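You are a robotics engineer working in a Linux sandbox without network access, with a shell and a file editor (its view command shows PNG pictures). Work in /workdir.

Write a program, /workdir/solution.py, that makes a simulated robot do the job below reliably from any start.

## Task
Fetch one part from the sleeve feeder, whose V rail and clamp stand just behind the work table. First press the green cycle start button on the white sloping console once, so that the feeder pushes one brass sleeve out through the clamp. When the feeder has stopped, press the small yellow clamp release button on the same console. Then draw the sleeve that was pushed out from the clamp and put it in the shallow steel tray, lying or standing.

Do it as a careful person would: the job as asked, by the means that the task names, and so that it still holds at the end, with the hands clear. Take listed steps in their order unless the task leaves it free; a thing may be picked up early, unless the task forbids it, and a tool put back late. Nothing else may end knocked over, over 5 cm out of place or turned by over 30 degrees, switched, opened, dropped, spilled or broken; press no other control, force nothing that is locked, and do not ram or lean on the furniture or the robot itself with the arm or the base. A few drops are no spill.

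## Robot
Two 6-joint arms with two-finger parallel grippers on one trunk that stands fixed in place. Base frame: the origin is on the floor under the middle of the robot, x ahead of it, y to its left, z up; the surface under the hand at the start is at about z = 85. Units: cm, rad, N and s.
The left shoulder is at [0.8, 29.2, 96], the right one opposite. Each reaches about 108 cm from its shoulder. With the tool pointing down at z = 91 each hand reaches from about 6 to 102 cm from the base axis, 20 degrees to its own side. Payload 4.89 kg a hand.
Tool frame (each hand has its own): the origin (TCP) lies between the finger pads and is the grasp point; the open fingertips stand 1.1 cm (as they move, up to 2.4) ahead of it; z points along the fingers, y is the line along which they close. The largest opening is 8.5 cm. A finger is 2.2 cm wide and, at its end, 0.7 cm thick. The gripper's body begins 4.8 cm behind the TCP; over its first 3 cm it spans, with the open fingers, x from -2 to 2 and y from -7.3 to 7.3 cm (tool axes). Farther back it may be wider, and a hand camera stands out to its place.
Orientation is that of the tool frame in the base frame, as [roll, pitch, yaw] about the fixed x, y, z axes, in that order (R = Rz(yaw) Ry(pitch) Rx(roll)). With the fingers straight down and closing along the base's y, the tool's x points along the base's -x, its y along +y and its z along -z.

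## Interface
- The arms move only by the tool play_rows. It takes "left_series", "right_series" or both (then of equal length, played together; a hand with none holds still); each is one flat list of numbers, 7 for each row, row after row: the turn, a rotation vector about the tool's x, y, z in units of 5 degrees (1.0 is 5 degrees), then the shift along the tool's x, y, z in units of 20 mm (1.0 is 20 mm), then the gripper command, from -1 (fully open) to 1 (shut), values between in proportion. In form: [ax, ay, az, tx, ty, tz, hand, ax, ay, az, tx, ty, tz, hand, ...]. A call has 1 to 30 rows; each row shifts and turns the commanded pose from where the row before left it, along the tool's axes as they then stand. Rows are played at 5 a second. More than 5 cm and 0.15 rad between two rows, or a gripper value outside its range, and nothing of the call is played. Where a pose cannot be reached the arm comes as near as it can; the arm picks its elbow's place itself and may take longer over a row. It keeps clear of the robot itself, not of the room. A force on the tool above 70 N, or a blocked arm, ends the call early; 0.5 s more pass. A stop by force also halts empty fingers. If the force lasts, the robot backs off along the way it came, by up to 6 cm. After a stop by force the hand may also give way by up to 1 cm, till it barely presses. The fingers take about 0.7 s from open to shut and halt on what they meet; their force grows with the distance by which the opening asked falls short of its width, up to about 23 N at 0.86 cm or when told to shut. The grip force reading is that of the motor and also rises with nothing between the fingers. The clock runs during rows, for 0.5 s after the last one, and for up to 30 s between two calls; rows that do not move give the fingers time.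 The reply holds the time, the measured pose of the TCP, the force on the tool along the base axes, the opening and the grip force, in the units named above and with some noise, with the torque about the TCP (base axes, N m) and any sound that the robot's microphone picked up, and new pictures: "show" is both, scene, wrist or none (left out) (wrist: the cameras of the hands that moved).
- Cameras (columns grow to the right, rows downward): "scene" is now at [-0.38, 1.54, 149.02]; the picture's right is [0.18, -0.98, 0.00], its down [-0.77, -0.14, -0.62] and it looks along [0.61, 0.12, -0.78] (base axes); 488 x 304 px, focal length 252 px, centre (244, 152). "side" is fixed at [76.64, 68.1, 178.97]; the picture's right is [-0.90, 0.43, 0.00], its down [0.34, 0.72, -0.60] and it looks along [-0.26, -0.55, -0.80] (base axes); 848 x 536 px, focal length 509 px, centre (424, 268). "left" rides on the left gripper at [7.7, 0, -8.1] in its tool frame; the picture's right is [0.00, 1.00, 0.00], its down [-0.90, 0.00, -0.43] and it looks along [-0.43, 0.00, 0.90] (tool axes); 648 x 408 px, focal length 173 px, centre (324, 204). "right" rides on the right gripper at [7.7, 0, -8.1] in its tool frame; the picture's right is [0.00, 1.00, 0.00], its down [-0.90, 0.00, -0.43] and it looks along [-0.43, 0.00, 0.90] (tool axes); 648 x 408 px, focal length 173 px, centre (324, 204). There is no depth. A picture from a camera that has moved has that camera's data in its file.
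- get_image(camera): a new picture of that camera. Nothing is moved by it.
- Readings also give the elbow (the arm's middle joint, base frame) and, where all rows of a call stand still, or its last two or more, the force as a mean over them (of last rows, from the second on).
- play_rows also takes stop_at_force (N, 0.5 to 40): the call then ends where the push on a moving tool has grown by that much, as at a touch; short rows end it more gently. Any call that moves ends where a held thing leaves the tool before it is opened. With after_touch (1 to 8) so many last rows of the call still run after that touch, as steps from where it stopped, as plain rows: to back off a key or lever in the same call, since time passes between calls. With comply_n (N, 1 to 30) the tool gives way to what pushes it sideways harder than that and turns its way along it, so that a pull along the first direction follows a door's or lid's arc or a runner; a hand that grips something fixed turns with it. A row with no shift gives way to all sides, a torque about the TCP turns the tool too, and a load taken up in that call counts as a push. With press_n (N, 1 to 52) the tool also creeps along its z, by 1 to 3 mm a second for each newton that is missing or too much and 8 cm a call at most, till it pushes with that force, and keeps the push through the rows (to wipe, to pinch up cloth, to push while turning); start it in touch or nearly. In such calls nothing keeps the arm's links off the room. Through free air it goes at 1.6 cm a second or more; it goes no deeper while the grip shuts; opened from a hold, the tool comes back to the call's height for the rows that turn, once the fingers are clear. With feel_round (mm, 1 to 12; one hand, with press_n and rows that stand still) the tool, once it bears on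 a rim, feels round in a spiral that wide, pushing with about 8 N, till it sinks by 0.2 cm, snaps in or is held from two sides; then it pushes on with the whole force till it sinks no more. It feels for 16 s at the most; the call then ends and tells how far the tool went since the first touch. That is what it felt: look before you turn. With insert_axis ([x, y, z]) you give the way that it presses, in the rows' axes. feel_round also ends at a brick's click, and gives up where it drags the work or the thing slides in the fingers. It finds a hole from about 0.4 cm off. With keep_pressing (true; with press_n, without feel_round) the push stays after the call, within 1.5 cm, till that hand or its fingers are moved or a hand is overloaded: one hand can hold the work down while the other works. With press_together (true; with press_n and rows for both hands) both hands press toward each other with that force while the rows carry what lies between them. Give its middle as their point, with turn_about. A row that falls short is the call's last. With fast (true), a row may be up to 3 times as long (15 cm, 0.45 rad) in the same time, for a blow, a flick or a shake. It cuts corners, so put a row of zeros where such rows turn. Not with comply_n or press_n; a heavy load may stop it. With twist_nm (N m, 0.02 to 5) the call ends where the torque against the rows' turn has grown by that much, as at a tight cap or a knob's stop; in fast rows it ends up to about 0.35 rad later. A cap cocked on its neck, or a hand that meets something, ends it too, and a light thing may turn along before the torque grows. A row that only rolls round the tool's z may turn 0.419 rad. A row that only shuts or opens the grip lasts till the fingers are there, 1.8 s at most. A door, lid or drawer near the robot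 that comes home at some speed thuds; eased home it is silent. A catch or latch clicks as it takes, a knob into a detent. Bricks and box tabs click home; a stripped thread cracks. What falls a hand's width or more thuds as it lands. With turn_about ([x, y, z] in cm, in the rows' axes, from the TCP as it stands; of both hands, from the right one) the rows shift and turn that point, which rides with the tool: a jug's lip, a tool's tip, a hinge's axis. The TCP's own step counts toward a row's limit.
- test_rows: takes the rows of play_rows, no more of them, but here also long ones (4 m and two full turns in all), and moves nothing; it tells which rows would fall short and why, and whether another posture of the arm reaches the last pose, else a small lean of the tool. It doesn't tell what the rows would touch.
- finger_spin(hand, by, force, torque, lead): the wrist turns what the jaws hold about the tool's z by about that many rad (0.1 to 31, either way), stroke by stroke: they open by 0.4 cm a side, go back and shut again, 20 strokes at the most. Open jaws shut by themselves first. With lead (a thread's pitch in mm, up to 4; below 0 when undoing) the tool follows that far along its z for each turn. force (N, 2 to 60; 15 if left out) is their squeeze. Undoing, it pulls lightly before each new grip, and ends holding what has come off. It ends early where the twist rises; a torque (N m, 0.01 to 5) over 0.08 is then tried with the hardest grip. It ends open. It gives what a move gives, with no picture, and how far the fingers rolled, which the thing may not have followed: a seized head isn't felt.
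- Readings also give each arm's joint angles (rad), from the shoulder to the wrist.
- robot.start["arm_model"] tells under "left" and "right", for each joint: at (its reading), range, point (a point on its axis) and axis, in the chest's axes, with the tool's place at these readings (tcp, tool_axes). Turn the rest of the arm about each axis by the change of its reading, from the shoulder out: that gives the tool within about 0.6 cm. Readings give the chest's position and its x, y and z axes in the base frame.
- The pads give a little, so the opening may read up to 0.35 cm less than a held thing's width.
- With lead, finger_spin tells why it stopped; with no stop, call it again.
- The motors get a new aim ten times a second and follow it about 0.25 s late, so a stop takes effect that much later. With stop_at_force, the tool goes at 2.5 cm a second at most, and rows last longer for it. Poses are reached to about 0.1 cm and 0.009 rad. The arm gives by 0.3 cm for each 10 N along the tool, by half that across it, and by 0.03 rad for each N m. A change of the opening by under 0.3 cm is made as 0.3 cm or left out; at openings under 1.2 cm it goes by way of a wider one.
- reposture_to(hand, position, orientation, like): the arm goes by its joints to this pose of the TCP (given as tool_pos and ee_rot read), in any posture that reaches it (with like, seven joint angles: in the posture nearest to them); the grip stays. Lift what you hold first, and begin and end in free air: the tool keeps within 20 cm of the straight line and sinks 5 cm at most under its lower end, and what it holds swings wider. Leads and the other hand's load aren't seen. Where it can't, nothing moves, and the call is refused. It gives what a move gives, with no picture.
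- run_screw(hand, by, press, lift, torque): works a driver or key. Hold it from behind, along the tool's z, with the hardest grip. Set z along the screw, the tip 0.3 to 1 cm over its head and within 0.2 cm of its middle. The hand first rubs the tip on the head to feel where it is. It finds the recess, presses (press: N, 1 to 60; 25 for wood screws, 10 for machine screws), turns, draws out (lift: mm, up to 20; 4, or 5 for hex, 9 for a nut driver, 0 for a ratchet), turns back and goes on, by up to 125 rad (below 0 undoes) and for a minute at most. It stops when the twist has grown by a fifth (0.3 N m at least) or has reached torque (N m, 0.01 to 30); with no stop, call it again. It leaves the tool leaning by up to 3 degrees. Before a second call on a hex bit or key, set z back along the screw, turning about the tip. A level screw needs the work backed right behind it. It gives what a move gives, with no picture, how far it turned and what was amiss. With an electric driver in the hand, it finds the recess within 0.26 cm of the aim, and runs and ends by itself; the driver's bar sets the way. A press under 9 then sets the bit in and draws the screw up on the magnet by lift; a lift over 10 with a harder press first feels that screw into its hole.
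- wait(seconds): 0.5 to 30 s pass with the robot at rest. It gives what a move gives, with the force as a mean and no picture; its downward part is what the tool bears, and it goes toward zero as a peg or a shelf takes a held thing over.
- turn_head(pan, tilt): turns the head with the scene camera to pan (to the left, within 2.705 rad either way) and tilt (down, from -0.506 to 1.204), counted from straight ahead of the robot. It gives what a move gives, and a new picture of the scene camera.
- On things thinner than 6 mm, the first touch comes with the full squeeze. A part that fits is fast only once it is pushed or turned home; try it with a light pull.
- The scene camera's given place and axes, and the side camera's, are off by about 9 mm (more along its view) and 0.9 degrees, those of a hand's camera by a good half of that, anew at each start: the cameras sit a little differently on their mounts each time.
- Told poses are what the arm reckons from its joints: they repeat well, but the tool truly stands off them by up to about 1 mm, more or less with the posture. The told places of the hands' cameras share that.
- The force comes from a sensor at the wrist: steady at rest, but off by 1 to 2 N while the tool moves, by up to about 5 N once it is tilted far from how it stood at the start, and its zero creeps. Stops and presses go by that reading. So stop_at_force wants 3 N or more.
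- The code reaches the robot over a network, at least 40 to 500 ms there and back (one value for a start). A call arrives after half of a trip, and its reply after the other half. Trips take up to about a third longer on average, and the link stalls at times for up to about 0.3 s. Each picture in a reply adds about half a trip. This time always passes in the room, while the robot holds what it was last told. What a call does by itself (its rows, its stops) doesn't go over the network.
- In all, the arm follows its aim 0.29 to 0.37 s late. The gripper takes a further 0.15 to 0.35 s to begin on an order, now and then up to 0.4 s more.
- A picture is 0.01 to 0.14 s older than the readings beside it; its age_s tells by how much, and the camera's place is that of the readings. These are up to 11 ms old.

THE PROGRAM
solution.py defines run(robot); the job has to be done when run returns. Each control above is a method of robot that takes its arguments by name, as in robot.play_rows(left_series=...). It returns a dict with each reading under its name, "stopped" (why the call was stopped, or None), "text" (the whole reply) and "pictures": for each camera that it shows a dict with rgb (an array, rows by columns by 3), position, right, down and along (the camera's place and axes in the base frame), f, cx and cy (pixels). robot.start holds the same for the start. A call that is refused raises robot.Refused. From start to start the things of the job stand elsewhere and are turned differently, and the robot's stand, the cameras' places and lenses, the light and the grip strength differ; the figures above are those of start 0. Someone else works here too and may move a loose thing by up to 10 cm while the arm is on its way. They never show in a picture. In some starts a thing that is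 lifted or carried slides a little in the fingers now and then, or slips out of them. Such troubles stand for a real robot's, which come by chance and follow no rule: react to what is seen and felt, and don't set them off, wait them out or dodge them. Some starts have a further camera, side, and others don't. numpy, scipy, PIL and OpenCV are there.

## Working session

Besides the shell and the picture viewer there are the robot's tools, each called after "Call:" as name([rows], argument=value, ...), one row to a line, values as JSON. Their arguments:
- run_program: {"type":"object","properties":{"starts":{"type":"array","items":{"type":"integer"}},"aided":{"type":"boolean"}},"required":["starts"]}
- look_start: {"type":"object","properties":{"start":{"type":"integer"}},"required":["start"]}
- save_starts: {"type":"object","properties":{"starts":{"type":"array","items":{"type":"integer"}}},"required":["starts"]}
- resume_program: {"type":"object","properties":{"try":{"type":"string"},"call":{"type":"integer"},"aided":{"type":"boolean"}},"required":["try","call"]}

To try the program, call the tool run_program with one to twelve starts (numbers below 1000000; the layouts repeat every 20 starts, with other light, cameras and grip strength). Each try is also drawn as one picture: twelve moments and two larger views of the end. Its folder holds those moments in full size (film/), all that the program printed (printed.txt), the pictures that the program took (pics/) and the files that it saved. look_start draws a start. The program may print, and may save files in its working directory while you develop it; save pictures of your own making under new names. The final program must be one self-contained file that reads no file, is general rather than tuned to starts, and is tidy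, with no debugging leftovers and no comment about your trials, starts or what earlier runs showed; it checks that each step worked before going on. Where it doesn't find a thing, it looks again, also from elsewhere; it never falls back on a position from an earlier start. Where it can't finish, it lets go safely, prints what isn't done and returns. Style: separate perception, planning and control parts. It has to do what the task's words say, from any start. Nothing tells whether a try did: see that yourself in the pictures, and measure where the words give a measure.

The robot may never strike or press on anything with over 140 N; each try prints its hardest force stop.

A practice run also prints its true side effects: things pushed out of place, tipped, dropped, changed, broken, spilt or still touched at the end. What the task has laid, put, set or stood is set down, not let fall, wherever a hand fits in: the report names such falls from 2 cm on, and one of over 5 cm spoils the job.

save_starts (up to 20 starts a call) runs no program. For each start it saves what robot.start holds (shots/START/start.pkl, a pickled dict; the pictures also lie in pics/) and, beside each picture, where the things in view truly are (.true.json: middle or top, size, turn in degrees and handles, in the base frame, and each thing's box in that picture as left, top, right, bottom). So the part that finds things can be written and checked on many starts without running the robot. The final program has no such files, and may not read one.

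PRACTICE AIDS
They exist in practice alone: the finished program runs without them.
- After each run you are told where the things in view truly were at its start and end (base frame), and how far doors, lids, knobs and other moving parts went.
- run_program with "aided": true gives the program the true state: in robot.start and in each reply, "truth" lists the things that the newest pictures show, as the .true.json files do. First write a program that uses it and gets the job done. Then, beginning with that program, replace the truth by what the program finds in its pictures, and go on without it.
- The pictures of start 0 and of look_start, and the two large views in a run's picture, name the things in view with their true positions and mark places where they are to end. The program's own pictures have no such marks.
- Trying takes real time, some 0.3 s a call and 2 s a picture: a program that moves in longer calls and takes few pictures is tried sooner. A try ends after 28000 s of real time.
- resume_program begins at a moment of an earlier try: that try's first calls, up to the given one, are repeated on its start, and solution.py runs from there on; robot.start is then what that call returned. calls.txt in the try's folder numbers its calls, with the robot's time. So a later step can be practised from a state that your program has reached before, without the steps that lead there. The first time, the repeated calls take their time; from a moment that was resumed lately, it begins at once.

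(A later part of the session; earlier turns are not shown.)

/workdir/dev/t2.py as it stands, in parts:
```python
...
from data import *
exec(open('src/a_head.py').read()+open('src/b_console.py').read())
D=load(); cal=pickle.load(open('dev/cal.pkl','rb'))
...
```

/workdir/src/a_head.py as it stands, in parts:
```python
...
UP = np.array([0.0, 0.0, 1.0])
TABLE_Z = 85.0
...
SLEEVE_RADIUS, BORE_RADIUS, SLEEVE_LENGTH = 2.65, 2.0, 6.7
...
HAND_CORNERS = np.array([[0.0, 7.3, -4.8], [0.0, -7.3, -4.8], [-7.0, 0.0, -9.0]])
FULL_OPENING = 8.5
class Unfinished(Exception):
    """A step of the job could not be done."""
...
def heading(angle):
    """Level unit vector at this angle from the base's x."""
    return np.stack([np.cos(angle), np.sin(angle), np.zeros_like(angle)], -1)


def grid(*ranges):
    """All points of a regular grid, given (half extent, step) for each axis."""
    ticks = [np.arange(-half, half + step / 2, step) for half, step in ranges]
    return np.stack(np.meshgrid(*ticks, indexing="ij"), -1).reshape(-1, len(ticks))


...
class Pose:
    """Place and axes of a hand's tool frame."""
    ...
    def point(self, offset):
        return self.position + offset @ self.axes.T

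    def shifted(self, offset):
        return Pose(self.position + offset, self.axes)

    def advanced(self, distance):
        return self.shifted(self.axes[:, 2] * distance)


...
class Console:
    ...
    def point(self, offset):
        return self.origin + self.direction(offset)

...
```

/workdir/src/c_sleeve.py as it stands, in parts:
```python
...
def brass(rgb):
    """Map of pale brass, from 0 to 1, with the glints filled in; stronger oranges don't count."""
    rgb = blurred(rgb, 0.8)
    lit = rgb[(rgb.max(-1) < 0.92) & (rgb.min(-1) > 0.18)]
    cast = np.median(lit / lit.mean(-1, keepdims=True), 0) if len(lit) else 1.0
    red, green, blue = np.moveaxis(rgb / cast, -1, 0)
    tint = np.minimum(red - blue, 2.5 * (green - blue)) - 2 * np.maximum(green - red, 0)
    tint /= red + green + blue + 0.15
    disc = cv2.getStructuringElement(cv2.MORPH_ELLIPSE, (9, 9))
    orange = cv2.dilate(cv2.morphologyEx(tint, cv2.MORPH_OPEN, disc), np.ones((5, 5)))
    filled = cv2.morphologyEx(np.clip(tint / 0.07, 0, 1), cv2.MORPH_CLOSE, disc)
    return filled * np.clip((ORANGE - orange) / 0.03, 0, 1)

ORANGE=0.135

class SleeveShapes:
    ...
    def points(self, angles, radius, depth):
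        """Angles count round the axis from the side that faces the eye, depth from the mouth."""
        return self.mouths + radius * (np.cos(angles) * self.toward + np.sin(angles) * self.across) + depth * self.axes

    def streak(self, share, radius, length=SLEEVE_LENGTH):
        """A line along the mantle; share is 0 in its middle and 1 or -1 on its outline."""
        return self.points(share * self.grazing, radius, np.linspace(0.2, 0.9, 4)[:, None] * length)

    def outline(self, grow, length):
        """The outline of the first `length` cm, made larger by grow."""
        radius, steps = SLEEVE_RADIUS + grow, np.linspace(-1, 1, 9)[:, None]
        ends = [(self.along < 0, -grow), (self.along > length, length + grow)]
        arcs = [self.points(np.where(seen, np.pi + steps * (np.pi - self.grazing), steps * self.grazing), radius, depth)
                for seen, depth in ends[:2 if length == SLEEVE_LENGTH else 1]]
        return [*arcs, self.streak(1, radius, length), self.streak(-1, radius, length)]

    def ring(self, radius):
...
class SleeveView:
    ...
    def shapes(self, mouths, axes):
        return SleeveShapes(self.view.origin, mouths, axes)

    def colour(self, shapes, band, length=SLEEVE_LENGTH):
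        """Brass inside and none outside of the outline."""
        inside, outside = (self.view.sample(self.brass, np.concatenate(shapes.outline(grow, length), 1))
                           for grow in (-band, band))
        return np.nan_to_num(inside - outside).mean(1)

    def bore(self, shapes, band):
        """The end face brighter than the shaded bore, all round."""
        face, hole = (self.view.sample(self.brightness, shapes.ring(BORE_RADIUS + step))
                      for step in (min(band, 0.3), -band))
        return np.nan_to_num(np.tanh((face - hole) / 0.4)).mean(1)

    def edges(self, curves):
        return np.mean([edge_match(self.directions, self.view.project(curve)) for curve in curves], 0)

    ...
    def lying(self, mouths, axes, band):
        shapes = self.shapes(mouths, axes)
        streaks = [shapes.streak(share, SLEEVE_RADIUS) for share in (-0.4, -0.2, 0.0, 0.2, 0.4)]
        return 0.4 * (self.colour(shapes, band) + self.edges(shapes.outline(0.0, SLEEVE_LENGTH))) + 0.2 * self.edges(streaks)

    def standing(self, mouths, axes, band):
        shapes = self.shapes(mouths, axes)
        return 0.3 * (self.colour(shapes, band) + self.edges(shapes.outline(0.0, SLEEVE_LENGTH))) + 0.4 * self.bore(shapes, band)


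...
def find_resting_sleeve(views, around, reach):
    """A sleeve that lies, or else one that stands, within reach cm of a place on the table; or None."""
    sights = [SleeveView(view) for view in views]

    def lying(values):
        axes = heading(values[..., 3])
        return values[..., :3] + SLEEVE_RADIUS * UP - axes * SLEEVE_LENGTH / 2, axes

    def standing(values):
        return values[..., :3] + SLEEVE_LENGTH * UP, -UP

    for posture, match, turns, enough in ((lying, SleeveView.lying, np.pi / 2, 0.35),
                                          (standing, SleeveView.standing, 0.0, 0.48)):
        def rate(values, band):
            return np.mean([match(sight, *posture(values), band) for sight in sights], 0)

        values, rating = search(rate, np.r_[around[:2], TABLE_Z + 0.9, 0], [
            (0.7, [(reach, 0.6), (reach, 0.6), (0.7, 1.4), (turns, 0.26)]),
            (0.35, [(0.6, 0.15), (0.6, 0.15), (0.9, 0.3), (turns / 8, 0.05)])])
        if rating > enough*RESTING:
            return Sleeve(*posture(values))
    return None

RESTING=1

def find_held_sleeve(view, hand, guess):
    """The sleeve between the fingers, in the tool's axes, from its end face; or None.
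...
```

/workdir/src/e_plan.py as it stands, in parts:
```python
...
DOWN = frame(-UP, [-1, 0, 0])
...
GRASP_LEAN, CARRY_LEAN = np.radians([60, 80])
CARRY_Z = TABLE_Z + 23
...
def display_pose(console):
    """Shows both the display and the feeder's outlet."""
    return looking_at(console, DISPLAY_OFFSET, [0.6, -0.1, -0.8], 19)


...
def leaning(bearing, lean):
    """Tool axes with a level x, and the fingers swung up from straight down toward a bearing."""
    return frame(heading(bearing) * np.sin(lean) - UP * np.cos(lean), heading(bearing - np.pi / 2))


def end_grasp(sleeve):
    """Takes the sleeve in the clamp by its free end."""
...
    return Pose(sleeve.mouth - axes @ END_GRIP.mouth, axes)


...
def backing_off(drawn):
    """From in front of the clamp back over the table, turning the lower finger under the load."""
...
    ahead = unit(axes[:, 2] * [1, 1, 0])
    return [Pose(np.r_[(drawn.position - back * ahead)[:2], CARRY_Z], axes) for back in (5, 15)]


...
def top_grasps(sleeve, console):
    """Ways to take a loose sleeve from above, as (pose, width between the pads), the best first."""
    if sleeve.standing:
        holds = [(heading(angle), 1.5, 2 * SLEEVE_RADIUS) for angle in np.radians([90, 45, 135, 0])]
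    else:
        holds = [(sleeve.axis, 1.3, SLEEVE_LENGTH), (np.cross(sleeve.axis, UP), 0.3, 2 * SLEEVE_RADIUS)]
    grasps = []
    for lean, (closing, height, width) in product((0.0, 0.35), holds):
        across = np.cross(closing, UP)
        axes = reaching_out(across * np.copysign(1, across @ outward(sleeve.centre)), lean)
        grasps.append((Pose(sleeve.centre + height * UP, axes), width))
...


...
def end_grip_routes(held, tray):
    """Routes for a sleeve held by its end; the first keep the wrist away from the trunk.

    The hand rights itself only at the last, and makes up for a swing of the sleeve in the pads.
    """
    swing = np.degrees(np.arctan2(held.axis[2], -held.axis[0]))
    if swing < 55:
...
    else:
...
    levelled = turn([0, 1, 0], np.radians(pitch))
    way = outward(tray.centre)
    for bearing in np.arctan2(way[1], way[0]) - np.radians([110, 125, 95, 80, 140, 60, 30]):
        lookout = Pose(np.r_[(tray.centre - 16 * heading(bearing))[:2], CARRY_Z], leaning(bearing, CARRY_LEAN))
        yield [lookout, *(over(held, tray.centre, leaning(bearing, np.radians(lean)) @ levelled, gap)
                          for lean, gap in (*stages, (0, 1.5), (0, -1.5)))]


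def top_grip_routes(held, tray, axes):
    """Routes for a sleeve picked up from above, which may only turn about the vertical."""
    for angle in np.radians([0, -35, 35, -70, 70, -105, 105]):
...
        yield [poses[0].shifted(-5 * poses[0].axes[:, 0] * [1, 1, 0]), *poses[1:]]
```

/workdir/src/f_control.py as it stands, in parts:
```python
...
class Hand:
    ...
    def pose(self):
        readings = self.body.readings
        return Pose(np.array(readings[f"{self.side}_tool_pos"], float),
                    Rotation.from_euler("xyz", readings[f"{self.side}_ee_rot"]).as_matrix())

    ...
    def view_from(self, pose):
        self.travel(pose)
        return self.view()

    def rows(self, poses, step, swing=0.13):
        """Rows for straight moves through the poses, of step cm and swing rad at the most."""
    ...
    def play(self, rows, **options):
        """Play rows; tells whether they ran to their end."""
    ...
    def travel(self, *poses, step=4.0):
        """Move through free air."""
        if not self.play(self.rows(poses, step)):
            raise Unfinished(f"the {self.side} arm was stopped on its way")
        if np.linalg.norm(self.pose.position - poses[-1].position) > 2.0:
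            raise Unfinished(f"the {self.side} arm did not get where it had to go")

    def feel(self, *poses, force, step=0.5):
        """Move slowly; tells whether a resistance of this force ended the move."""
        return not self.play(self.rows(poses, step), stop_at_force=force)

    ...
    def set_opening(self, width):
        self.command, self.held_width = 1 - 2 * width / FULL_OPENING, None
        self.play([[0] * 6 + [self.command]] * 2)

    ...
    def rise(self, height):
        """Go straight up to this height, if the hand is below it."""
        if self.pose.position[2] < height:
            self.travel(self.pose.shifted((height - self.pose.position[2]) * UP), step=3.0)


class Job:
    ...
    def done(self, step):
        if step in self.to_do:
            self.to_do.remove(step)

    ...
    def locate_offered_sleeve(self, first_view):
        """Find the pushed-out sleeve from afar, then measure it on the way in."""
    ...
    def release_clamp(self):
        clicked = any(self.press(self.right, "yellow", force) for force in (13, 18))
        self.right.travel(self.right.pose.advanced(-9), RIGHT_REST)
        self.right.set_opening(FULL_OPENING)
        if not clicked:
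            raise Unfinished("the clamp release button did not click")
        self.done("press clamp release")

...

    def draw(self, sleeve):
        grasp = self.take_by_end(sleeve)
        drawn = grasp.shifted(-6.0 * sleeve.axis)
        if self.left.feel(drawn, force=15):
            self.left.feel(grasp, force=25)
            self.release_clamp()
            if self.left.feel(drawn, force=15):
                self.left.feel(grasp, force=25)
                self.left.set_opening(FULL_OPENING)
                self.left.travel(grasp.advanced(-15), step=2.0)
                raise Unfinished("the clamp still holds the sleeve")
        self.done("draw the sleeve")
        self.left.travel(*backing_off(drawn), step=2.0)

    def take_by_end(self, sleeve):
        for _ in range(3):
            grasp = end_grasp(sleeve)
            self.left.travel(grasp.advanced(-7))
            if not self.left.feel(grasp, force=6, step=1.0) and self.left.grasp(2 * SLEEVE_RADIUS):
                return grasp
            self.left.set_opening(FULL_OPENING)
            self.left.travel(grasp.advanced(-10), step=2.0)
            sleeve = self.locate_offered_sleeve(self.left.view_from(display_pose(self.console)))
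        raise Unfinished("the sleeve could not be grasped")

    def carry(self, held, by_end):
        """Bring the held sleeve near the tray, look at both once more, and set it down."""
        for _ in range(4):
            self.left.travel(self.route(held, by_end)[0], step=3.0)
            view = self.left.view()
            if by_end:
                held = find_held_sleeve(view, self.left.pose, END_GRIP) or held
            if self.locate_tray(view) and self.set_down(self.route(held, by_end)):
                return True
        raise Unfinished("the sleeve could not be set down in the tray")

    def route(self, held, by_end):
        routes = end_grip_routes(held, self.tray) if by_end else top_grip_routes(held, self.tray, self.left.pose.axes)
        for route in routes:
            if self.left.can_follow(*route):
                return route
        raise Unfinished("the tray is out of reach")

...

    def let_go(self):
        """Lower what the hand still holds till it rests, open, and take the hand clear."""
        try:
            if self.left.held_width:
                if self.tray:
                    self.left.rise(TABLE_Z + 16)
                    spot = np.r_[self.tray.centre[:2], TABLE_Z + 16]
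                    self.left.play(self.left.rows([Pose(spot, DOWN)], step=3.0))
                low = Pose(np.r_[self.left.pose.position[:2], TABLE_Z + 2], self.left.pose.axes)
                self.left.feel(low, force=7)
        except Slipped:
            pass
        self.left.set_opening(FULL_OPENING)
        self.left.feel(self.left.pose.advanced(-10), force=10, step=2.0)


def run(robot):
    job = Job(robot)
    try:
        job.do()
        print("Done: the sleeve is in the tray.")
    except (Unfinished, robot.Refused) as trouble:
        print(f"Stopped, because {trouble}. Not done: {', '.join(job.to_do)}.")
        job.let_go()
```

View /workdir/dev/s.png

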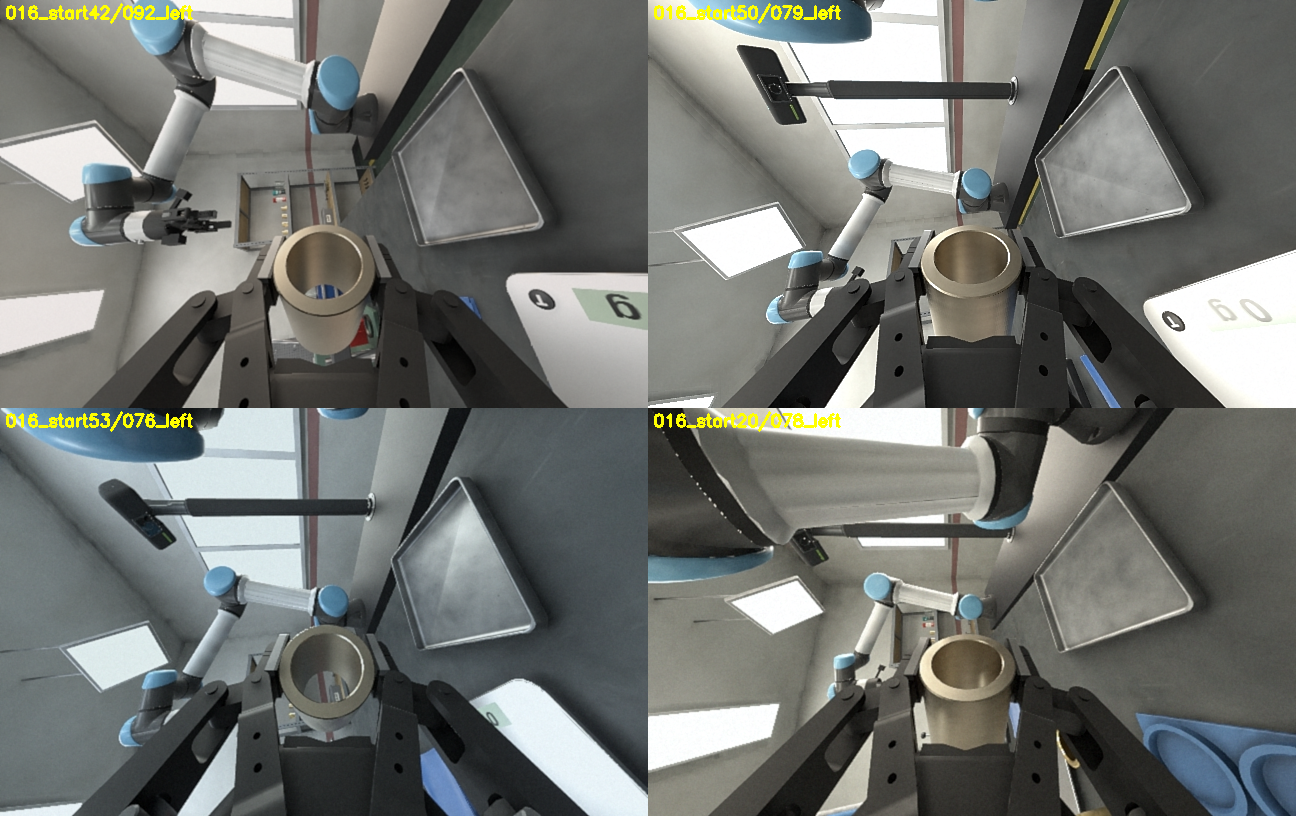

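```bash
cd /workdir; python - <<'E'
def sub(p,*pairs):
    s=open(p).read()
    for a,b in pairs:
        assert a in s,(p,a); s=s.replace(a,b)
    open(p,'w').write(s)
def cut(p,a,b,new):
    s=open(p).read(); i=s.index(a); j=s.index(b,i); open(p,'w').write(s[:i]+new+s[j:])
sub('src/c_sleeve.py',
("np.clip((ORANGE - orange) / 0.03, 0, 1)\n\nORANGE=0.135\n","np.clip((0.135 - orange) / 0.03, 0, 1)\n\n"),
("enough*RESTING","enough"),("\nRESTING=1\n",""),
('''        return self.mouths + radius * (np.cos(angles) * self.toward + np.sin(angles) * self.across) + depth * self.axes
''','''        spokes = np.cos(angles) * self.toward + np.sin(angles) * self.across
        return self.mouths + radius * spokes + depth * self.axes
'''),
('''    def outline(self, grow, length):
        """The outline of the first `length` cm, made larger by grow."""
        radius, steps = SLEEVE_RADIUS + grow, np.linspace(-1, 1, 9)[:, None]
        ends = [(self.along < 0, -grow), (self.along > length, length + grow)]
        arcs = [self.points(np.where(seen, np.pi + steps * (np.pi - self.grazing), steps * self.grazing), radius, depth)
                for seen, depth in ends[:2 if length == SLEEVE_LENGTH else 1]]
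        return [*arcs, self.streak(1, radius, length), self.streak(-1, radius, length)]
''','''    def arc(self, face_seen, radius, depth):
        """The part of an end's rim that belongs to the outline."""
        steps = np.linspace(-1, 1, 9)[:, None]
        angles = np.where(face_seen, np.pi + steps * (np.pi - self.grazing), steps * self.grazing)
        return self.points(angles, radius, depth)

    def outline(self, grow=0.0, length=SLEEVE_LENGTH):
        """The outline of the first `length` cm, made larger by grow."""
        radius = SLEEVE_RADIUS + grow
        curves = [self.arc(self.along < 0, radius, -grow),
                  self.streak(1, radius, length), self.streak(-1, radius, length)]
        if length == SLEEVE_LENGTH:
            curves.append(self.arc(self.along > length, radius, length + grow))
        return curves
'''),
('''        return 0.4 * (self.colour(shapes, band) + self.edges(shapes.outline(0.0, SLEEVE_LENGTH))) + 0.2 * self.edges(streaks)
''','''        return 0.4 * (self.colour(shapes, band) + self.edges(shapes.outline())) + 0.2 * self.edges(streaks)
'''),
('''        return 0.3 * (self.colour(shapes, band) + self.edges(shapes.outline(0.0, SLEEVE_LENGTH))) + 0.4 * self.bore(shapes, band)
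''','''        return 0.3 * (self.colour(shapes, band) + self.edges(shapes.outline())) + 0.4 * self.bore(shapes, band)
'''))
sub('src/e_plan.py',
('''    return sorted(grasps, key=lambda grasp: sum(map(console.off_limits, grasp[0].point(HAND_CORNERS))))
''','''    return sorted(grasps, key=lambda grasp: sum(map(console.off_limits, grasp[0].point(HAND_CORNERS))))
'''),
('''        lookout = Pose(np.r_[(tray.centre - 16 * heading(bearing))[:2], CARRY_Z], leaning(bearing, CARRY_LEAN))
''','''        lookout = Pose(at_height(tray.centre - 16 * heading(bearing), CARRY_Z), leaning(bearing, CARRY_LEAN))
'''),
("Pose(np.r_[(drawn.position - back * ahead)[:2], CARRY_Z], axes)","Pose(at_height(drawn.position - back * ahead, CARRY_Z), axes)"))
sub('src/a_head.py',('''def grid(*ranges):''','''def at_height(point, height):
    return np.array([point[0], point[1], height])


def grid(*ranges):'''))
cut('src/f_control.py','    def draw(self','    def carry(self','''    def draw(self, sleeve):
        """Take the sleeve by its end, draw it straight out of the clamp and bring it over the table."""
        for _ in range(3):
            grasp = end_grasp(sleeve)
            drawn = grasp.shifted(-6.0 * sleeve.axis)
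            self.left.travel(grasp.advanced(-7))
            gripped = not self.left.feel(grasp, force=6, step=1.0) and self.left.grasp(2 * SLEEVE_RADIUS)
            if gripped and self.pull(grasp, drawn):
                self.done("draw the sleeve")
                self.left.travel(*backing_off(drawn), step=2.0)
                return
            self.left.set_opening(FULL_OPENING)
            self.left.travel(self.left.pose.advanced(-10), step=2.0)
            sleeve = self.locate_offered_sleeve(self.left.view_from(display_pose(self.console)))
            if gripped:
                self.release_clamp()
        raise Unfinished("the sleeve could not be drawn from the clamp")

    def pull(self, grasp, drawn):
        """Tells whether the sleeve came free; one that resists is put back, not forced."""
        try:
            if not self.left.feel(drawn, force=15):
                return True
            self.left.feel(grasp, force=25)
        except Slipped:
            pass
        return False

''')
cut('src/f_control.py','    def let_go(self','def run(robot)','''    def let_go(self):
        """Lower what the hand still holds till it rests, let go of it, and take both hands clear."""
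        hand = self.left
        if hand.held_width:
            high = Pose(at_height(hand.pose.position, CARRY_Z), hand.pose.axes)
            try:
                hand.play(hand.rows([high, Pose(at_height(self.tray.centre, TABLE_Z + 16), DOWN)], step=3.0))
                hand.feel(Pose(at_height(hand.pose.position, TABLE_Z + 2), hand.pose.axes), force=7)
            except Slipped:
                pass
            hand.set_opening(FULL_OPENING)
        for hand in (self.left, self.right):
            hand.play(hand.rows([hand.pose.advanced(-10)], step=2.0))


''')
sub('src/f_control.py',
('''        routes = end_grip_routes(held, self.tray) if by_end else top_grip_routes(held, self.tray, self.left.pose.axes)
        for route in routes:
''','''        """The first route into the tray that the arm can follow."""
        axes = self.left.pose.axes
        for route in end_grip_routes(held, self.tray) if by_end else top_grip_routes(held, self.tray, axes):
'''),
("self.travel(self.pose.shifted((height - self.pose.position[2]) * UP), step=3.0)","self.travel(Pose(at_height(self.pose.position, height), self.pose.axes), step=3.0)"))
E
python dev/build.py; awk 'length>110{print FILENAME": "FNR": "length}' solution.py; python -m pyflakes solution.py 2>&1 | head; sed -n '/^# Planning/,$p' solution.py
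```

```text
solution.py: 423: 111
solution.py: 585: 112
solution.py: 841: 112
python3.13: No module named pyflakes
# Planning
# ======================================================================================

DOWN = frame(-UP, [-1, 0, 0])
RIGHT_REST = Pose(np.array([42.0, -42.0, 130.0]), DOWN)
RIGHT_LOOKOUTS = [Pose(np.array(place), DOWN) for place in ([40.0, -25.0, 135.0], [55.0, -32.0, 132.0])]
OVERVIEW_Z = 126.0
LEFT_OVERVIEWS = [Pose(np.array([50.0, 15.0, OVERVIEW_Z]), DOWN),
                  Pose(np.array([66.0, 18.0, OVERVIEW_Z]), frame([0.2, 0, -1], [-1, 0, 0]))]
CONSOLE_LOOKOUTS = [Pose(np.array(place), frame(toward, [-1, 0, 0])) for place, toward in (
    ([60.0, 12.0, 126.0], [0.75, -0.2, -0.63]), ([64.0, 0.0, 124.0], [0.7, -0.1, -0.7]),
    ([60.0, 30.0, 126.0], [0.75, 0.0, -0.63]), ([56.0, -12.0, 128.0], [0.7, -0.3, -0.65]),
    ([70.0, 15.0, 128.0], [0.55, -0.2, -0.8]))]
TABLE_MIDDLE, TABLE_REACH = np.array([52.0, 5.0, TABLE_Z]), (30.0, 54.0)
LEFT_SHOULDER = np.array([6.0, 42.0, 96.0])  # on the axis about which the left arm swings

# The sleeve can only be taken by its end. With the hand leaning this far, the lower finger
# bears it, so that it doesn't swing down between the pads.
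GRASP_LEAN, CARRY_LEAN = np.radians([60, 80])
CARRY_Z = TABLE_Z + 23
END_GRIP = Sleeve(np.array([1.1, 0.0, -0.5]), np.array([-1.0, 0.0, 0.0]))  # in the tool's axes


def looking_at(console, target, direction, distance, roll=0.0):
    """Hand pose that shows a point (in the console's axes) in the part clear of the fingers."""
    axes = turn(UP, console.yaw) @ frame(direction, [-1, 0, -0.3]) @ turn(UP, np.radians(roll))
    return Pose(console.point(target) - axes @ (distance * unit([-0.17, 0, 0.985]) + CAMERA_IN_TOOL), axes)


def survey_poses(console):
    """Views of the button row from several sides and rolls, to tell its place from camera error."""
    return [looking_at(console, [0, -11, 0], *view) for view in (
        ([0.62, -0.1, -0.74], 27, -80), ([0.72, -0.1, -0.68], 21, -20),
        ([0.5, -0.3, -0.8], 21, 25), ([0.62, -0.25, -0.74], 27, 85))]


def display_pose(console):
    """Shows both the display and the feeder's outlet."""
    return looking_at(console, DISPLAY_OFFSET, [0.6, -0.1, -0.8], 19)


def button_pose(console, colour):
    """The tool on the top of a button, pointing the way it is pressed."""
    return Pose(console.button(colour) - 0.4 * console.push, frame(console.push, console.direction([-1, 0, 0])))


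def leaning(bearing, lean):
    """Tool axes with a level x, and the fingers swung up from straight down toward a bearing."""
    return frame(heading(bearing) * np.sin(lean) - UP * np.cos(lean), heading(bearing - np.pi / 2))


def end_grasp(sleeve):
    """Takes the sleeve in the clamp by its free end."""
    axes = leaning(np.arctan2(-sleeve.axis[0], sleeve.axis[1]), GRASP_LEAN)
    return Pose(sleeve.mouth - axes @ END_GRIP.mouth, axes)


def outlet_view(sleeve, back, ahead, up=0.0):
    """The grasp pose drawn back, and moved out ahead of the sleeve's mouth."""
    return end_grasp(sleeve).advanced(-back).shifted(up * UP - ahead * sleeve.axis)


def backing_off(drawn):
    """From in front of the clamp back over the table, turning the lower finger under the load."""
    axes = drawn.axes @ turn([1, 0, 0], CARRY_LEAN - GRASP_LEAN)
    ahead = unit(axes[:, 2] * [1, 1, 0])
    return [Pose(at_height(drawn.position - back * ahead, CARRY_Z), axes) for back in (5, 15)]


def outward(place):
    """The level way from the left arm's swing axis to a place."""
    return (place - LEFT_SHOULDER) * [1, 1, 0]


def reaching_out(direction, lean):
    """Tool axes that lean from straight down toward a level direction, with the camera behind."""
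    return frame(unit(direction) * np.sin(lean) - UP * np.cos(lean), -direction)


def overhead_views(place):
    """Two views down on a place, from its left and from its right."""
    axes = reaching_out(outward(place), np.clip((np.linalg.norm(outward(place)) - 45) / 100, 0, 0.45))
    return [Pose(place + axes @ [-5, side, -24], axes) for side in (11, -11)]


def top_grasps(sleeve, console):
    """Ways to take a loose sleeve from above, as (pose, width between the pads), the best first."""
    if sleeve.standing:
        holds = [(heading(angle), 1.5, 2 * SLEEVE_RADIUS) for angle in np.radians([90, 45, 135, 0])]
    else:
        holds = [(sleeve.axis, 1.3, SLEEVE_LENGTH), (np.cross(sleeve.axis, UP), 0.3, 2 * SLEEVE_RADIUS)]
    grasps = []
    for lean, (closing, height, width) in product((0.0, 0.35), holds):
        across = np.cross(closing, UP)
        axes = reaching_out(across * np.copysign(1, across @ outward(sleeve.centre)), lean)
        grasps.append((Pose(sleeve.centre + height * UP, axes), width))
    return sorted(grasps, key=lambda grasp: sum(map(console.off_limits, grasp[0].point(HAND_CORNERS))))


def over(held, spot, axes, gap):
    """Hand pose at which the held sleeve clears a spot on a level surface by gap cm."""
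    rise = abs(np.dot(axes[2], held.axis))
    height = SLEEVE_RADIUS * np.sqrt(max(1 - rise ** 2, 0)) + SLEEVE_LENGTH / 2 * rise
    return Pose(spot + (height + gap) * UP - axes @ held.centre, axes)


# A route is a list of poses. The first shows the tray; its floor is met between the last two.

def end_grip_routes(held, tray):
    """Routes for a sleeve held by its end; the first keep the wrist away from the trunk.

    The hand rights itself only at the last, and makes up for a swing of the sleeve in the pads.
    """
    swing = np.degrees(np.arctan2(held.axis[2], -held.axis[0]))
    if swing < 55:
        pitch, stages = -min(swing, 25), ((72, 13), (52, 6), (45, 2.6), (22, 2))
    else:
        pitch, stages = min(90 - swing, 30), ((60, 14), (0, 10))
    levelled = turn([0, 1, 0], np.radians(pitch))
    way = outward(tray.centre)
    for bearing in np.arctan2(way[1], way[0]) - np.radians([110, 125, 95, 80, 140, 60, 30]):
        lookout = Pose(at_height(tray.centre - 16 * heading(bearing), CARRY_Z), leaning(bearing, CARRY_LEAN))
        yield [lookout, *(over(held, tray.centre, leaning(bearing, np.radians(lean)) @ levelled, gap)
                          for lean, gap in (*stages, (0, 1.5), (0, -1.5)))]


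def top_grip_routes(held, tray, axes):
    """Routes for a sleeve picked up from above, which may only turn about the vertical."""
    for angle in np.radians([0, -35, 35, -70, 70, -105, 105]):
        poses = [over(held, tray.centre, turn(UP, angle) @ axes, gap) for gap in (17, 10, 6, 4, -1.5)]
        yield [poses[0].shifted(-5 * poses[0].axes[:, 0] * [1, 1, 0]), *poses[1:]]


# ======================================================================================
# Control
# ======================================================================================

class Body:
    """The robot with its newest readings."""

    def __init__(self, robot):
        self.robot, self.readings = robot, robot.start

    def call(self, name, **arguments):
        self.readings = getattr(self.robot, name)(**arguments)
        return self.readings

    def wait(self, seconds):
        self.call("wait", seconds=seconds)

    def head_view(self, target):
        """Turn the head to a point and take a picture."""
        way = target - self.robot.start["pictures"]["scene"]["position"]
        reply = self.call("turn_head", pan=float(np.arctan2(way[1], way[0])),
                          tilt=float(min(np.arctan2(-way[2], np.hypot(*way[:2])), 1.2)))
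        return View(reply["pictures"]["scene"])


class Hand:
    """One arm with its gripper and camera."""

    ROWS_PER_CALL = 30

    def __init__(self, body, side):
        self.body, self.side = body, side
        self.mount = np.zeros(6)
        self.command = -1.0
        self.held_width = None

    @property
    def pose(self):
        readings = self.body.readings
        return Pose(np.array(readings[f"{self.side}_tool_pos"], float),
                    Rotation.from_euler("xyz", readings[f"{self.side}_ee_rot"]).as_matrix())

    @property
    def width(self):
        return self.body.readings[f"{self.side}_width"]

    def view(self):
        return View(self.body.robot.get_image(camera=self.side)["pictures"][self.side], self.mount)

    def view_from(self, pose):
        self.travel(pose)
        return self.view()

    def rows(self, poses, step, swing=0.13):
        """Rows for straight moves through the poses, of step cm and swing rad at the most."""
        rows = []
        for start, end in zip([self.pose, *poses], poses):
            shift = end.position - start.position
            rotation = Rotation.from_matrix(start.axes.T @ end.axes).as_rotvec()
            count = int(max(np.linalg.norm(shift) / step, np.linalg.norm(rotation) / swing)) + 1
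            for index in range(count):
                axes = start.axes @ Rotation.from_rotvec(rotation * index / count).as_matrix()
                rows.append([*np.degrees(rotation) / count / 5, *shift @ axes / count / 2, self.command])
        return rows

    def series(self, rows):
        return {f"{self.side}_series": [float(value) for row in rows for value in row]}

    def can_follow(self, *poses):
        reply = self.body.robot.test_rows(**self.series(self.rows(poses, step=12.0, swing=0.4)))
        return "every row is in reach" in reply["text"]

    def play(self, rows, **options):
        """Play rows; tells whether they ran to their end."""
        for first in range(0, len(rows), self.ROWS_PER_CALL):
            part = rows[first:first + self.ROWS_PER_CALL]
            stopped = self.body.call("play_rows", **self.series(part), **options)["stopped"]
            if self.held_width and stopped:
                self.body.wait(0.5)
            if self.held_width and self.width < self.held_width - 1.0:
                self.held_width = None
                raise Slipped
            if stopped:
                return False
        return True

    def travel(self, *poses, step=4.0):
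        """Move through free air."""
        if not self.play(self.rows(poses, step)):
            raise Unfinished(f"the {self.side} arm was stopped on its way")
        if np.linalg.norm(self.pose.position - poses[-1].position) > 2.0:
            raise Unfinished(f"the {self.side} arm did not get where it had to go")

    def feel(self, *poses, force, step=0.5):
        """Move slowly; tells whether a resistance of this force ended the move."""
        return not self.play(self.rows(poses, step), stop_at_force=force)

    def poke(self, end, force):
        """Push toward a pose up to this force and come straight back; tells whether it clicked."""
        back = [[0, 0, 0, 0, 0, -0.75, self.command]] * 3
        self.play(self.rows([end], step=0.3) + back, stop_at_force=force, after_touch=len(back))
        return any("heard" in line and "click" in line for line in self.body.readings["text"].splitlines())

    def set_opening(self, width):
        self.command, self.held_width = 1 - 2 * width / FULL_OPENING, None
        self.play([[0] * 6 + [self.command]] * 2)

    def grasp(self, width):
        """Shut the fingers; tells whether they hold something of this width."""
        self.set_opening(0.0)
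        if abs(self.width - width) < 0.4:
            self.held_width = self.width
        return self.held_width is not None

    def rise(self, height):
        """Go straight up to this height, if the hand is below it."""
        if self.pose.position[2] < height:
            self.travel(Pose(at_height(self.pose.position, height), self.pose.axes), step=3.0)


class Job:
    """The steps of the job, each with its check."""

    ATTEMPTS = 5

    def __init__(self, robot):
        self.body = Body(robot)
        self.left, self.right = Hand(self.body, "left"), Hand(self.body, "right")
        self.to_do = ["press cycle start", "press clamp release", "draw the sleeve", "put it in the tray"]
        self.console = self.tray = self.empty_table = None

    def do(self):
        self.look_over_table()
        self.locate_console()
        outlet = self.run_feeder()
        sleeve = self.locate_offered_sleeve(outlet)
        self.release_clamp()
        self.deliver(sleeve)

    def done(self, step):
        if step in self.to_do:
            self.to_do.remove(step)

    # ---- Looking ---------------------------------------------------------------------

    def table_views(self):
        """The table from both hands, always from the same poses."""
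        self.right.travel(RIGHT_REST)
        return [*(self.left.view_from(pose) for pose in LEFT_OVERVIEWS), self.right.view()]

    def look_over_table(self):
        self.empty_table = self.table_views()
        self.locate_tray(self.empty_table[0])

    def locate_tray(self, first_view):
        """Find the tray in a view or else from elsewhere; tells whether it is where it last was."""
        last = self.tray

        def views():
            yield first_view
            yield self.right.view()
            yield self.body.head_view(last.centre if last else TABLE_MIDDLE)
            for pose in RIGHT_LOOKOUTS:
                yield self.right.view_from(pose)

        for view in views():
            tray = last and find_tray(view, last.centre, (12, 12)) or find_tray(view, TABLE_MIDDLE, TABLE_REACH)
            if tray:
                self.tray = tray
                return last is not None and np.linalg.norm(tray.centre - last.centre) < 4
        raise Unfinished("the tray was not found")

    def locate_console(self):
        """Sight the buttons twice from afar, then measure them and the camera's mount from close by."""
        sighted = []
        for pose in CONSOLE_LOOKOUTS:
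            found = find_buttons(self.left.view_from(pose))
            if not found:
                continue
            rough = found[1]
            if any(np.linalg.norm(rough.origin - other.origin) < 4 for other in sighted):
                if self.survey_console(rough):
                    return
                self.left.rise(OVERVIEW_Z)
            sighted.append(rough)
        raise Unfinished("the console's buttons were not found")

    def survey_console(self, rough):
        sightings = []
        for pose in [self.left.pose, *survey_poses(rough)]:
            if self.left.can_follow(pose):
                view = self.left.view_from(pose)
                found = find_buttons(view)
                if found and np.linalg.norm(found[1].origin - rough.origin) < 5:
                    sightings.append((view.picture, found[0]))
        if len(sightings) < 4:
            return False
        console, mount, residual = fit_console(sightings, rough)
        if residual < 1.0:
            self.console, self.left.mount = console, mount
        return residual < 1.0

    def expected_sleeve(self):
        return Sleeve(self.console.point(OUTLET_OFFSET), self.console.direction([0, 1, 0]))

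    def locate_offered_sleeve(self, first_view):
        """Find the pushed-out sleeve from afar, then measure it on the way in."""
        expected = self.expected_sleeve()
        for reach, offsets in ((6, (20, 8, 2)), (9, (20, 14, 10)), (12, (26, 5, 8))):
            views = [first_view, self.left.view_from(outlet_view(expected, *offsets))]
            rough = find_offered_sleeve(views, expected, reach)
            if rough:
                views += [self.left.view_from(outlet_view(rough, *near)) for near in ((10, 6), (7, 0))]
                sleeve = find_offered_sleeve(views, rough, 1.2)
                if sleeve:
                    return sleeve
        raise Unfinished("no sleeve was seen standing out of the clamp")

    # ---- The console -----------------------------------------------------------------

    def press(self, hand, colour, force):
        """One short press with shut fingers; tells whether the button clicked."""
        top = button_pose(self.console, colour)
        hand.set_opening(0.0)
        if not hand.can_follow(top.advanced(-12), top):
            raise Unfinished(f"the {colour} button is out of reach")
        hand.travel(top.advanced(-12), top.advanced(-5))
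        return hand.poke(top.advanced(-0.8), force)

    def run_feeder(self):
        """Start one cycle and wait for its end. Returns a view of the outlet at rest."""
        watch = display_pose(self.console)
        ready = status_word(self.left.view_from(watch), self.console)
        for force in (13, 18):
            clicked = self.press(self.left, "green", force)
            self.left.travel(watch)
            ran = self.await_ready(ready)
            self.left.set_opening(FULL_OPENING)
            view = self.left.view()
            if clicked or ran or find_offered_sleeve([view], self.expected_sleeve(), 3):
                self.done("press cycle start")
                return view
        raise Unfinished("the feeder did not start")

    def await_ready(self, ready):
        """Wait till the display has shown READY for a while; tells whether it showed a run."""
        ran, calm = False, 0
        for _ in range(30):
            idle = word_likeness(ready, status_word(self.left.view(), self.console)) > 0.7
            ran, calm = ran or not idle, calm + 1 if idle else 0
            if calm >= (2 if ran else 5):
                return ran
            self.body.wait(2.0)
        raise Unfinished("the feeder did not stop")

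    def release_clamp(self):
        clicked = any(self.press(self.right, "yellow", force) for force in (13, 18))
        self.right.travel(self.right.pose.advanced(-9), RIGHT_REST)
        self.right.set_opening(FULL_OPENING)
        if not clicked:
            raise Unfinished("the clamp release button did not click")
        self.done("press clamp release")

    # ---- The sleeve ------------------------------------------------------------------

    def deliver(self, sleeve):
        """Bring the sleeve from the clamp to the tray, and pick it up again if it gets away."""
        for attempt in range(self.ATTEMPTS):
            placed = False
            try:
                if attempt == 0:
                    self.draw(sleeve)
                    placed = self.carry(END_GRIP, by_end=True)
                else:
                    held = self.pick_up(sleeve)
                    placed = held is not None and self.carry(held, by_end=False)
            except Slipped:
                print("The sleeve slipped out of the fingers; looking for it.")
            sleeve = self.locate_loose_sleeve(placed)
            if self.tray.margin(sleeve.centre) > 2.0 and (placed or attempt == self.ATTEMPTS - 1):
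                self.done("put it in the tray")
                return
        raise Unfinished("the sleeve did not end in the tray")

    def draw(self, sleeve):
        """Take the sleeve by its end, draw it straight out of the clamp and bring it over the table."""
        for _ in range(3):
            grasp = end_grasp(sleeve)
            drawn = grasp.shifted(-6.0 * sleeve.axis)
            self.left.travel(grasp.advanced(-7))
            gripped = not self.left.feel(grasp, force=6, step=1.0) and self.left.grasp(2 * SLEEVE_RADIUS)
            if gripped and self.pull(grasp, drawn):
                self.done("draw the sleeve")
                self.left.travel(*backing_off(drawn), step=2.0)
                return
            self.left.set_opening(FULL_OPENING)
            self.left.travel(self.left.pose.advanced(-10), step=2.0)
            sleeve = self.locate_offered_sleeve(self.left.view_from(display_pose(self.console)))
            if gripped:
                self.release_clamp()
        raise Unfinished("the sleeve could not be drawn from the clamp")

    def pull(self, grasp, drawn):
        """Tells whether the sleeve came free; one that resists is put back, not forced."""
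        try:
            if not self.left.feel(drawn, force=15):
                return True
            self.left.feel(grasp, force=25)
        except Slipped:
            pass
        return False

    def carry(self, held, by_end):
        """Bring the held sleeve near the tray, look at both once more, and set it down."""
        for _ in range(4):
            self.left.travel(self.route(held, by_end)[0], step=3.0)
            view = self.left.view()
            if by_end:
                held = find_held_sleeve(view, self.left.pose, END_GRIP) or held
            if self.locate_tray(view) and self.set_down(self.route(held, by_end)):
                return True
        raise Unfinished("the sleeve could not be set down in the tray")

    def route(self, held, by_end):
        """The first route into the tray that the arm can follow."""
        axes = self.left.pose.axes
        for route in end_grip_routes(held, self.tray) if by_end else top_grip_routes(held, self.tray, axes):
            if self.left.can_follow(*route):
                return route
        raise Unfinished("the tray is out of reach")

    def set_down(self, route):
        """Go down a route, feel for the tray's floor and let go there.

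        Backs out with the sleeve and returns False if the floor isn't where it should be.
        """
        self.left.travel(*route[:3], step=2.5)
        too_early = self.left.feel(*route[3:-1], force=10)
        if not too_early and self.left.feel(route[-1], force=7, step=0.25):
            self.left.set_opening(min(self.left.width + 2.0, FULL_OPENING))
            return True
        self.left.travel(route[2], route[1], step=2.0)
        return False

    def locate_loose_sleeve(self, placed):
        """Find the sleeve in the tray, or wherever brass has turned up on the table."""
        last_place = self.left.pose.position
        self.left.rise(CARRY_Z)
        self.left.set_opening(FULL_OPENING)
        if placed:
            sleeve = self.inspect(self.tray.centre, reach=9)
            if sleeve and self.tray.margin(sleeve.centre) > 0:
                return sleeve
        for _ in range(2):
            self.body.wait(3.0)
            views = self.table_views()
            self.locate_tray(views[0])
            places = find_new_brass(self.empty_table, views, last_place)
            for place in [place for place in places if not self.console.off_limits(place)][:3]:
                sleeve = self.inspect(place, reach=3.6)
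                if sleeve:
                    return sleeve
        raise Unfinished("the sleeve got away and was not found again")

    def inspect(self, place, reach):
        """Look closely for a sleeve at rest near a place."""
        views = [self.left.view_from(pose) for pose in overhead_views(place) if self.left.can_follow(pose)]
        if len(views) < 2:
            return None
        if self.tray.margin(place) > -5:
            self.tray = find_tray(views[-1], self.tray.centre, (12, 12)) or self.tray
        return find_resting_sleeve(views, place, reach)

    def pick_up(self, sleeve):
        """Grasp a loose sleeve from above and lift it. Returns it in the tool's axes, or None."""
        grasps = [(pose, width) for pose, width in top_grasps(sleeve, self.console)
                  if self.left.can_follow(pose.advanced(-17), pose)]
        if not grasps:
            raise Unfinished("the sleeve lies out of reach")
        for pose, width in grasps:
            blocked = self.left.feel(pose.advanced(-17), force=12) or self.left.feel(pose, force=5)
            if not blocked and self.left.grasp(width):
                self.left.travel(pose.advanced(-17), step=2.0)
                return sleeve.seen_from(pose)
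            self.left.set_opening(FULL_OPENING)
            self.left.travel(self.left.pose.advanced(self.left.pose.position[2] - CARRY_Z), step=2.0)
            if not blocked:
                break
        return None

    def let_go(self):
        """Lower what the hand still holds till it rests, let go of it, and take both hands clear."""
        hand = self.left
        if hand.held_width:
            high = Pose(at_height(hand.pose.position, CARRY_Z), hand.pose.axes)
            try:
                hand.play(hand.rows([high, Pose(at_height(self.tray.centre, TABLE_Z + 16), DOWN)], step=3.0))
                hand.feel(Pose(at_height(hand.pose.position, TABLE_Z + 2), hand.pose.axes), force=7)
            except Slipped:
                pass
            hand.set_opening(FULL_OPENING)
        for hand in (self.left, self.right):
            hand.play(hand.rows([hand.pose.advanced(-10)], step=2.0))


def run(robot):
    job = Job(robot)
    try:
        job.do()
        print("Done: the sleeve is in the tray.")
    except (Unfinished, robot.Refused) as trouble:
        print(f"Stopped, because {trouble}. Not done: {', '.join(job.to_do)}.")
        job.let_go()
```

```bash
cd /workdir && ls . dev src && wc -l solution.py src/* && awk 'length > 110 {print FILENAME": "FNR": "$0}' src/*.py
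```

```text
.:
dev
out.txt
pics
runs
shots
solution.py
src
start0

dev:
base.py
build.py
c1.py
cal.pkl
carry.py
data.py
e1.py
e2.py
e3.py
e4.py
e5.py
k1.py
k2.py
k3.py
kin.py
m.py
r1.py
r2.py
r3.py
r4.py
s.png
s2.png
scene_all.png
sheet.py
side_a.png
src_v2
summ.py
t1.py
t10.py
t2.py
t3.py
t4.py
t5.py
t6.py
t7.py
t8.py
t9.py
trace.py
v.py
v1.py
x_drop.py
x_drop0.py
x_lean.py
x_legs.py

src:
a_head.py
b_console.py
c_sleeve.py
d_tray.py
e_plan.py
f_control.py
 1087 solution.py
  156 src/a_head.py
  172 src/b_console.py
  167 src/c_sleeve.py
   43 src/d_tray.py
  134 src/e_plan.py
  415 src/f_control.py
 2174 total
src/c_sleeve.py: 95:         return 0.3 * (self.colour(shapes, band) + self.edges(shapes.outline())) + 0.4 * self.bore(shapes, band)
src/e_plan.py: 47:     return Pose(console.button(colour) - 0.4 * console.push, frame(console.push, console.direction([-1, 0, 0])))
src/f_control.py: 169:             tray = last and find_tray(view, last.centre, (12, 12)) or find_tray(view, TABLE_MIDDLE, TABLE_REACH)
```

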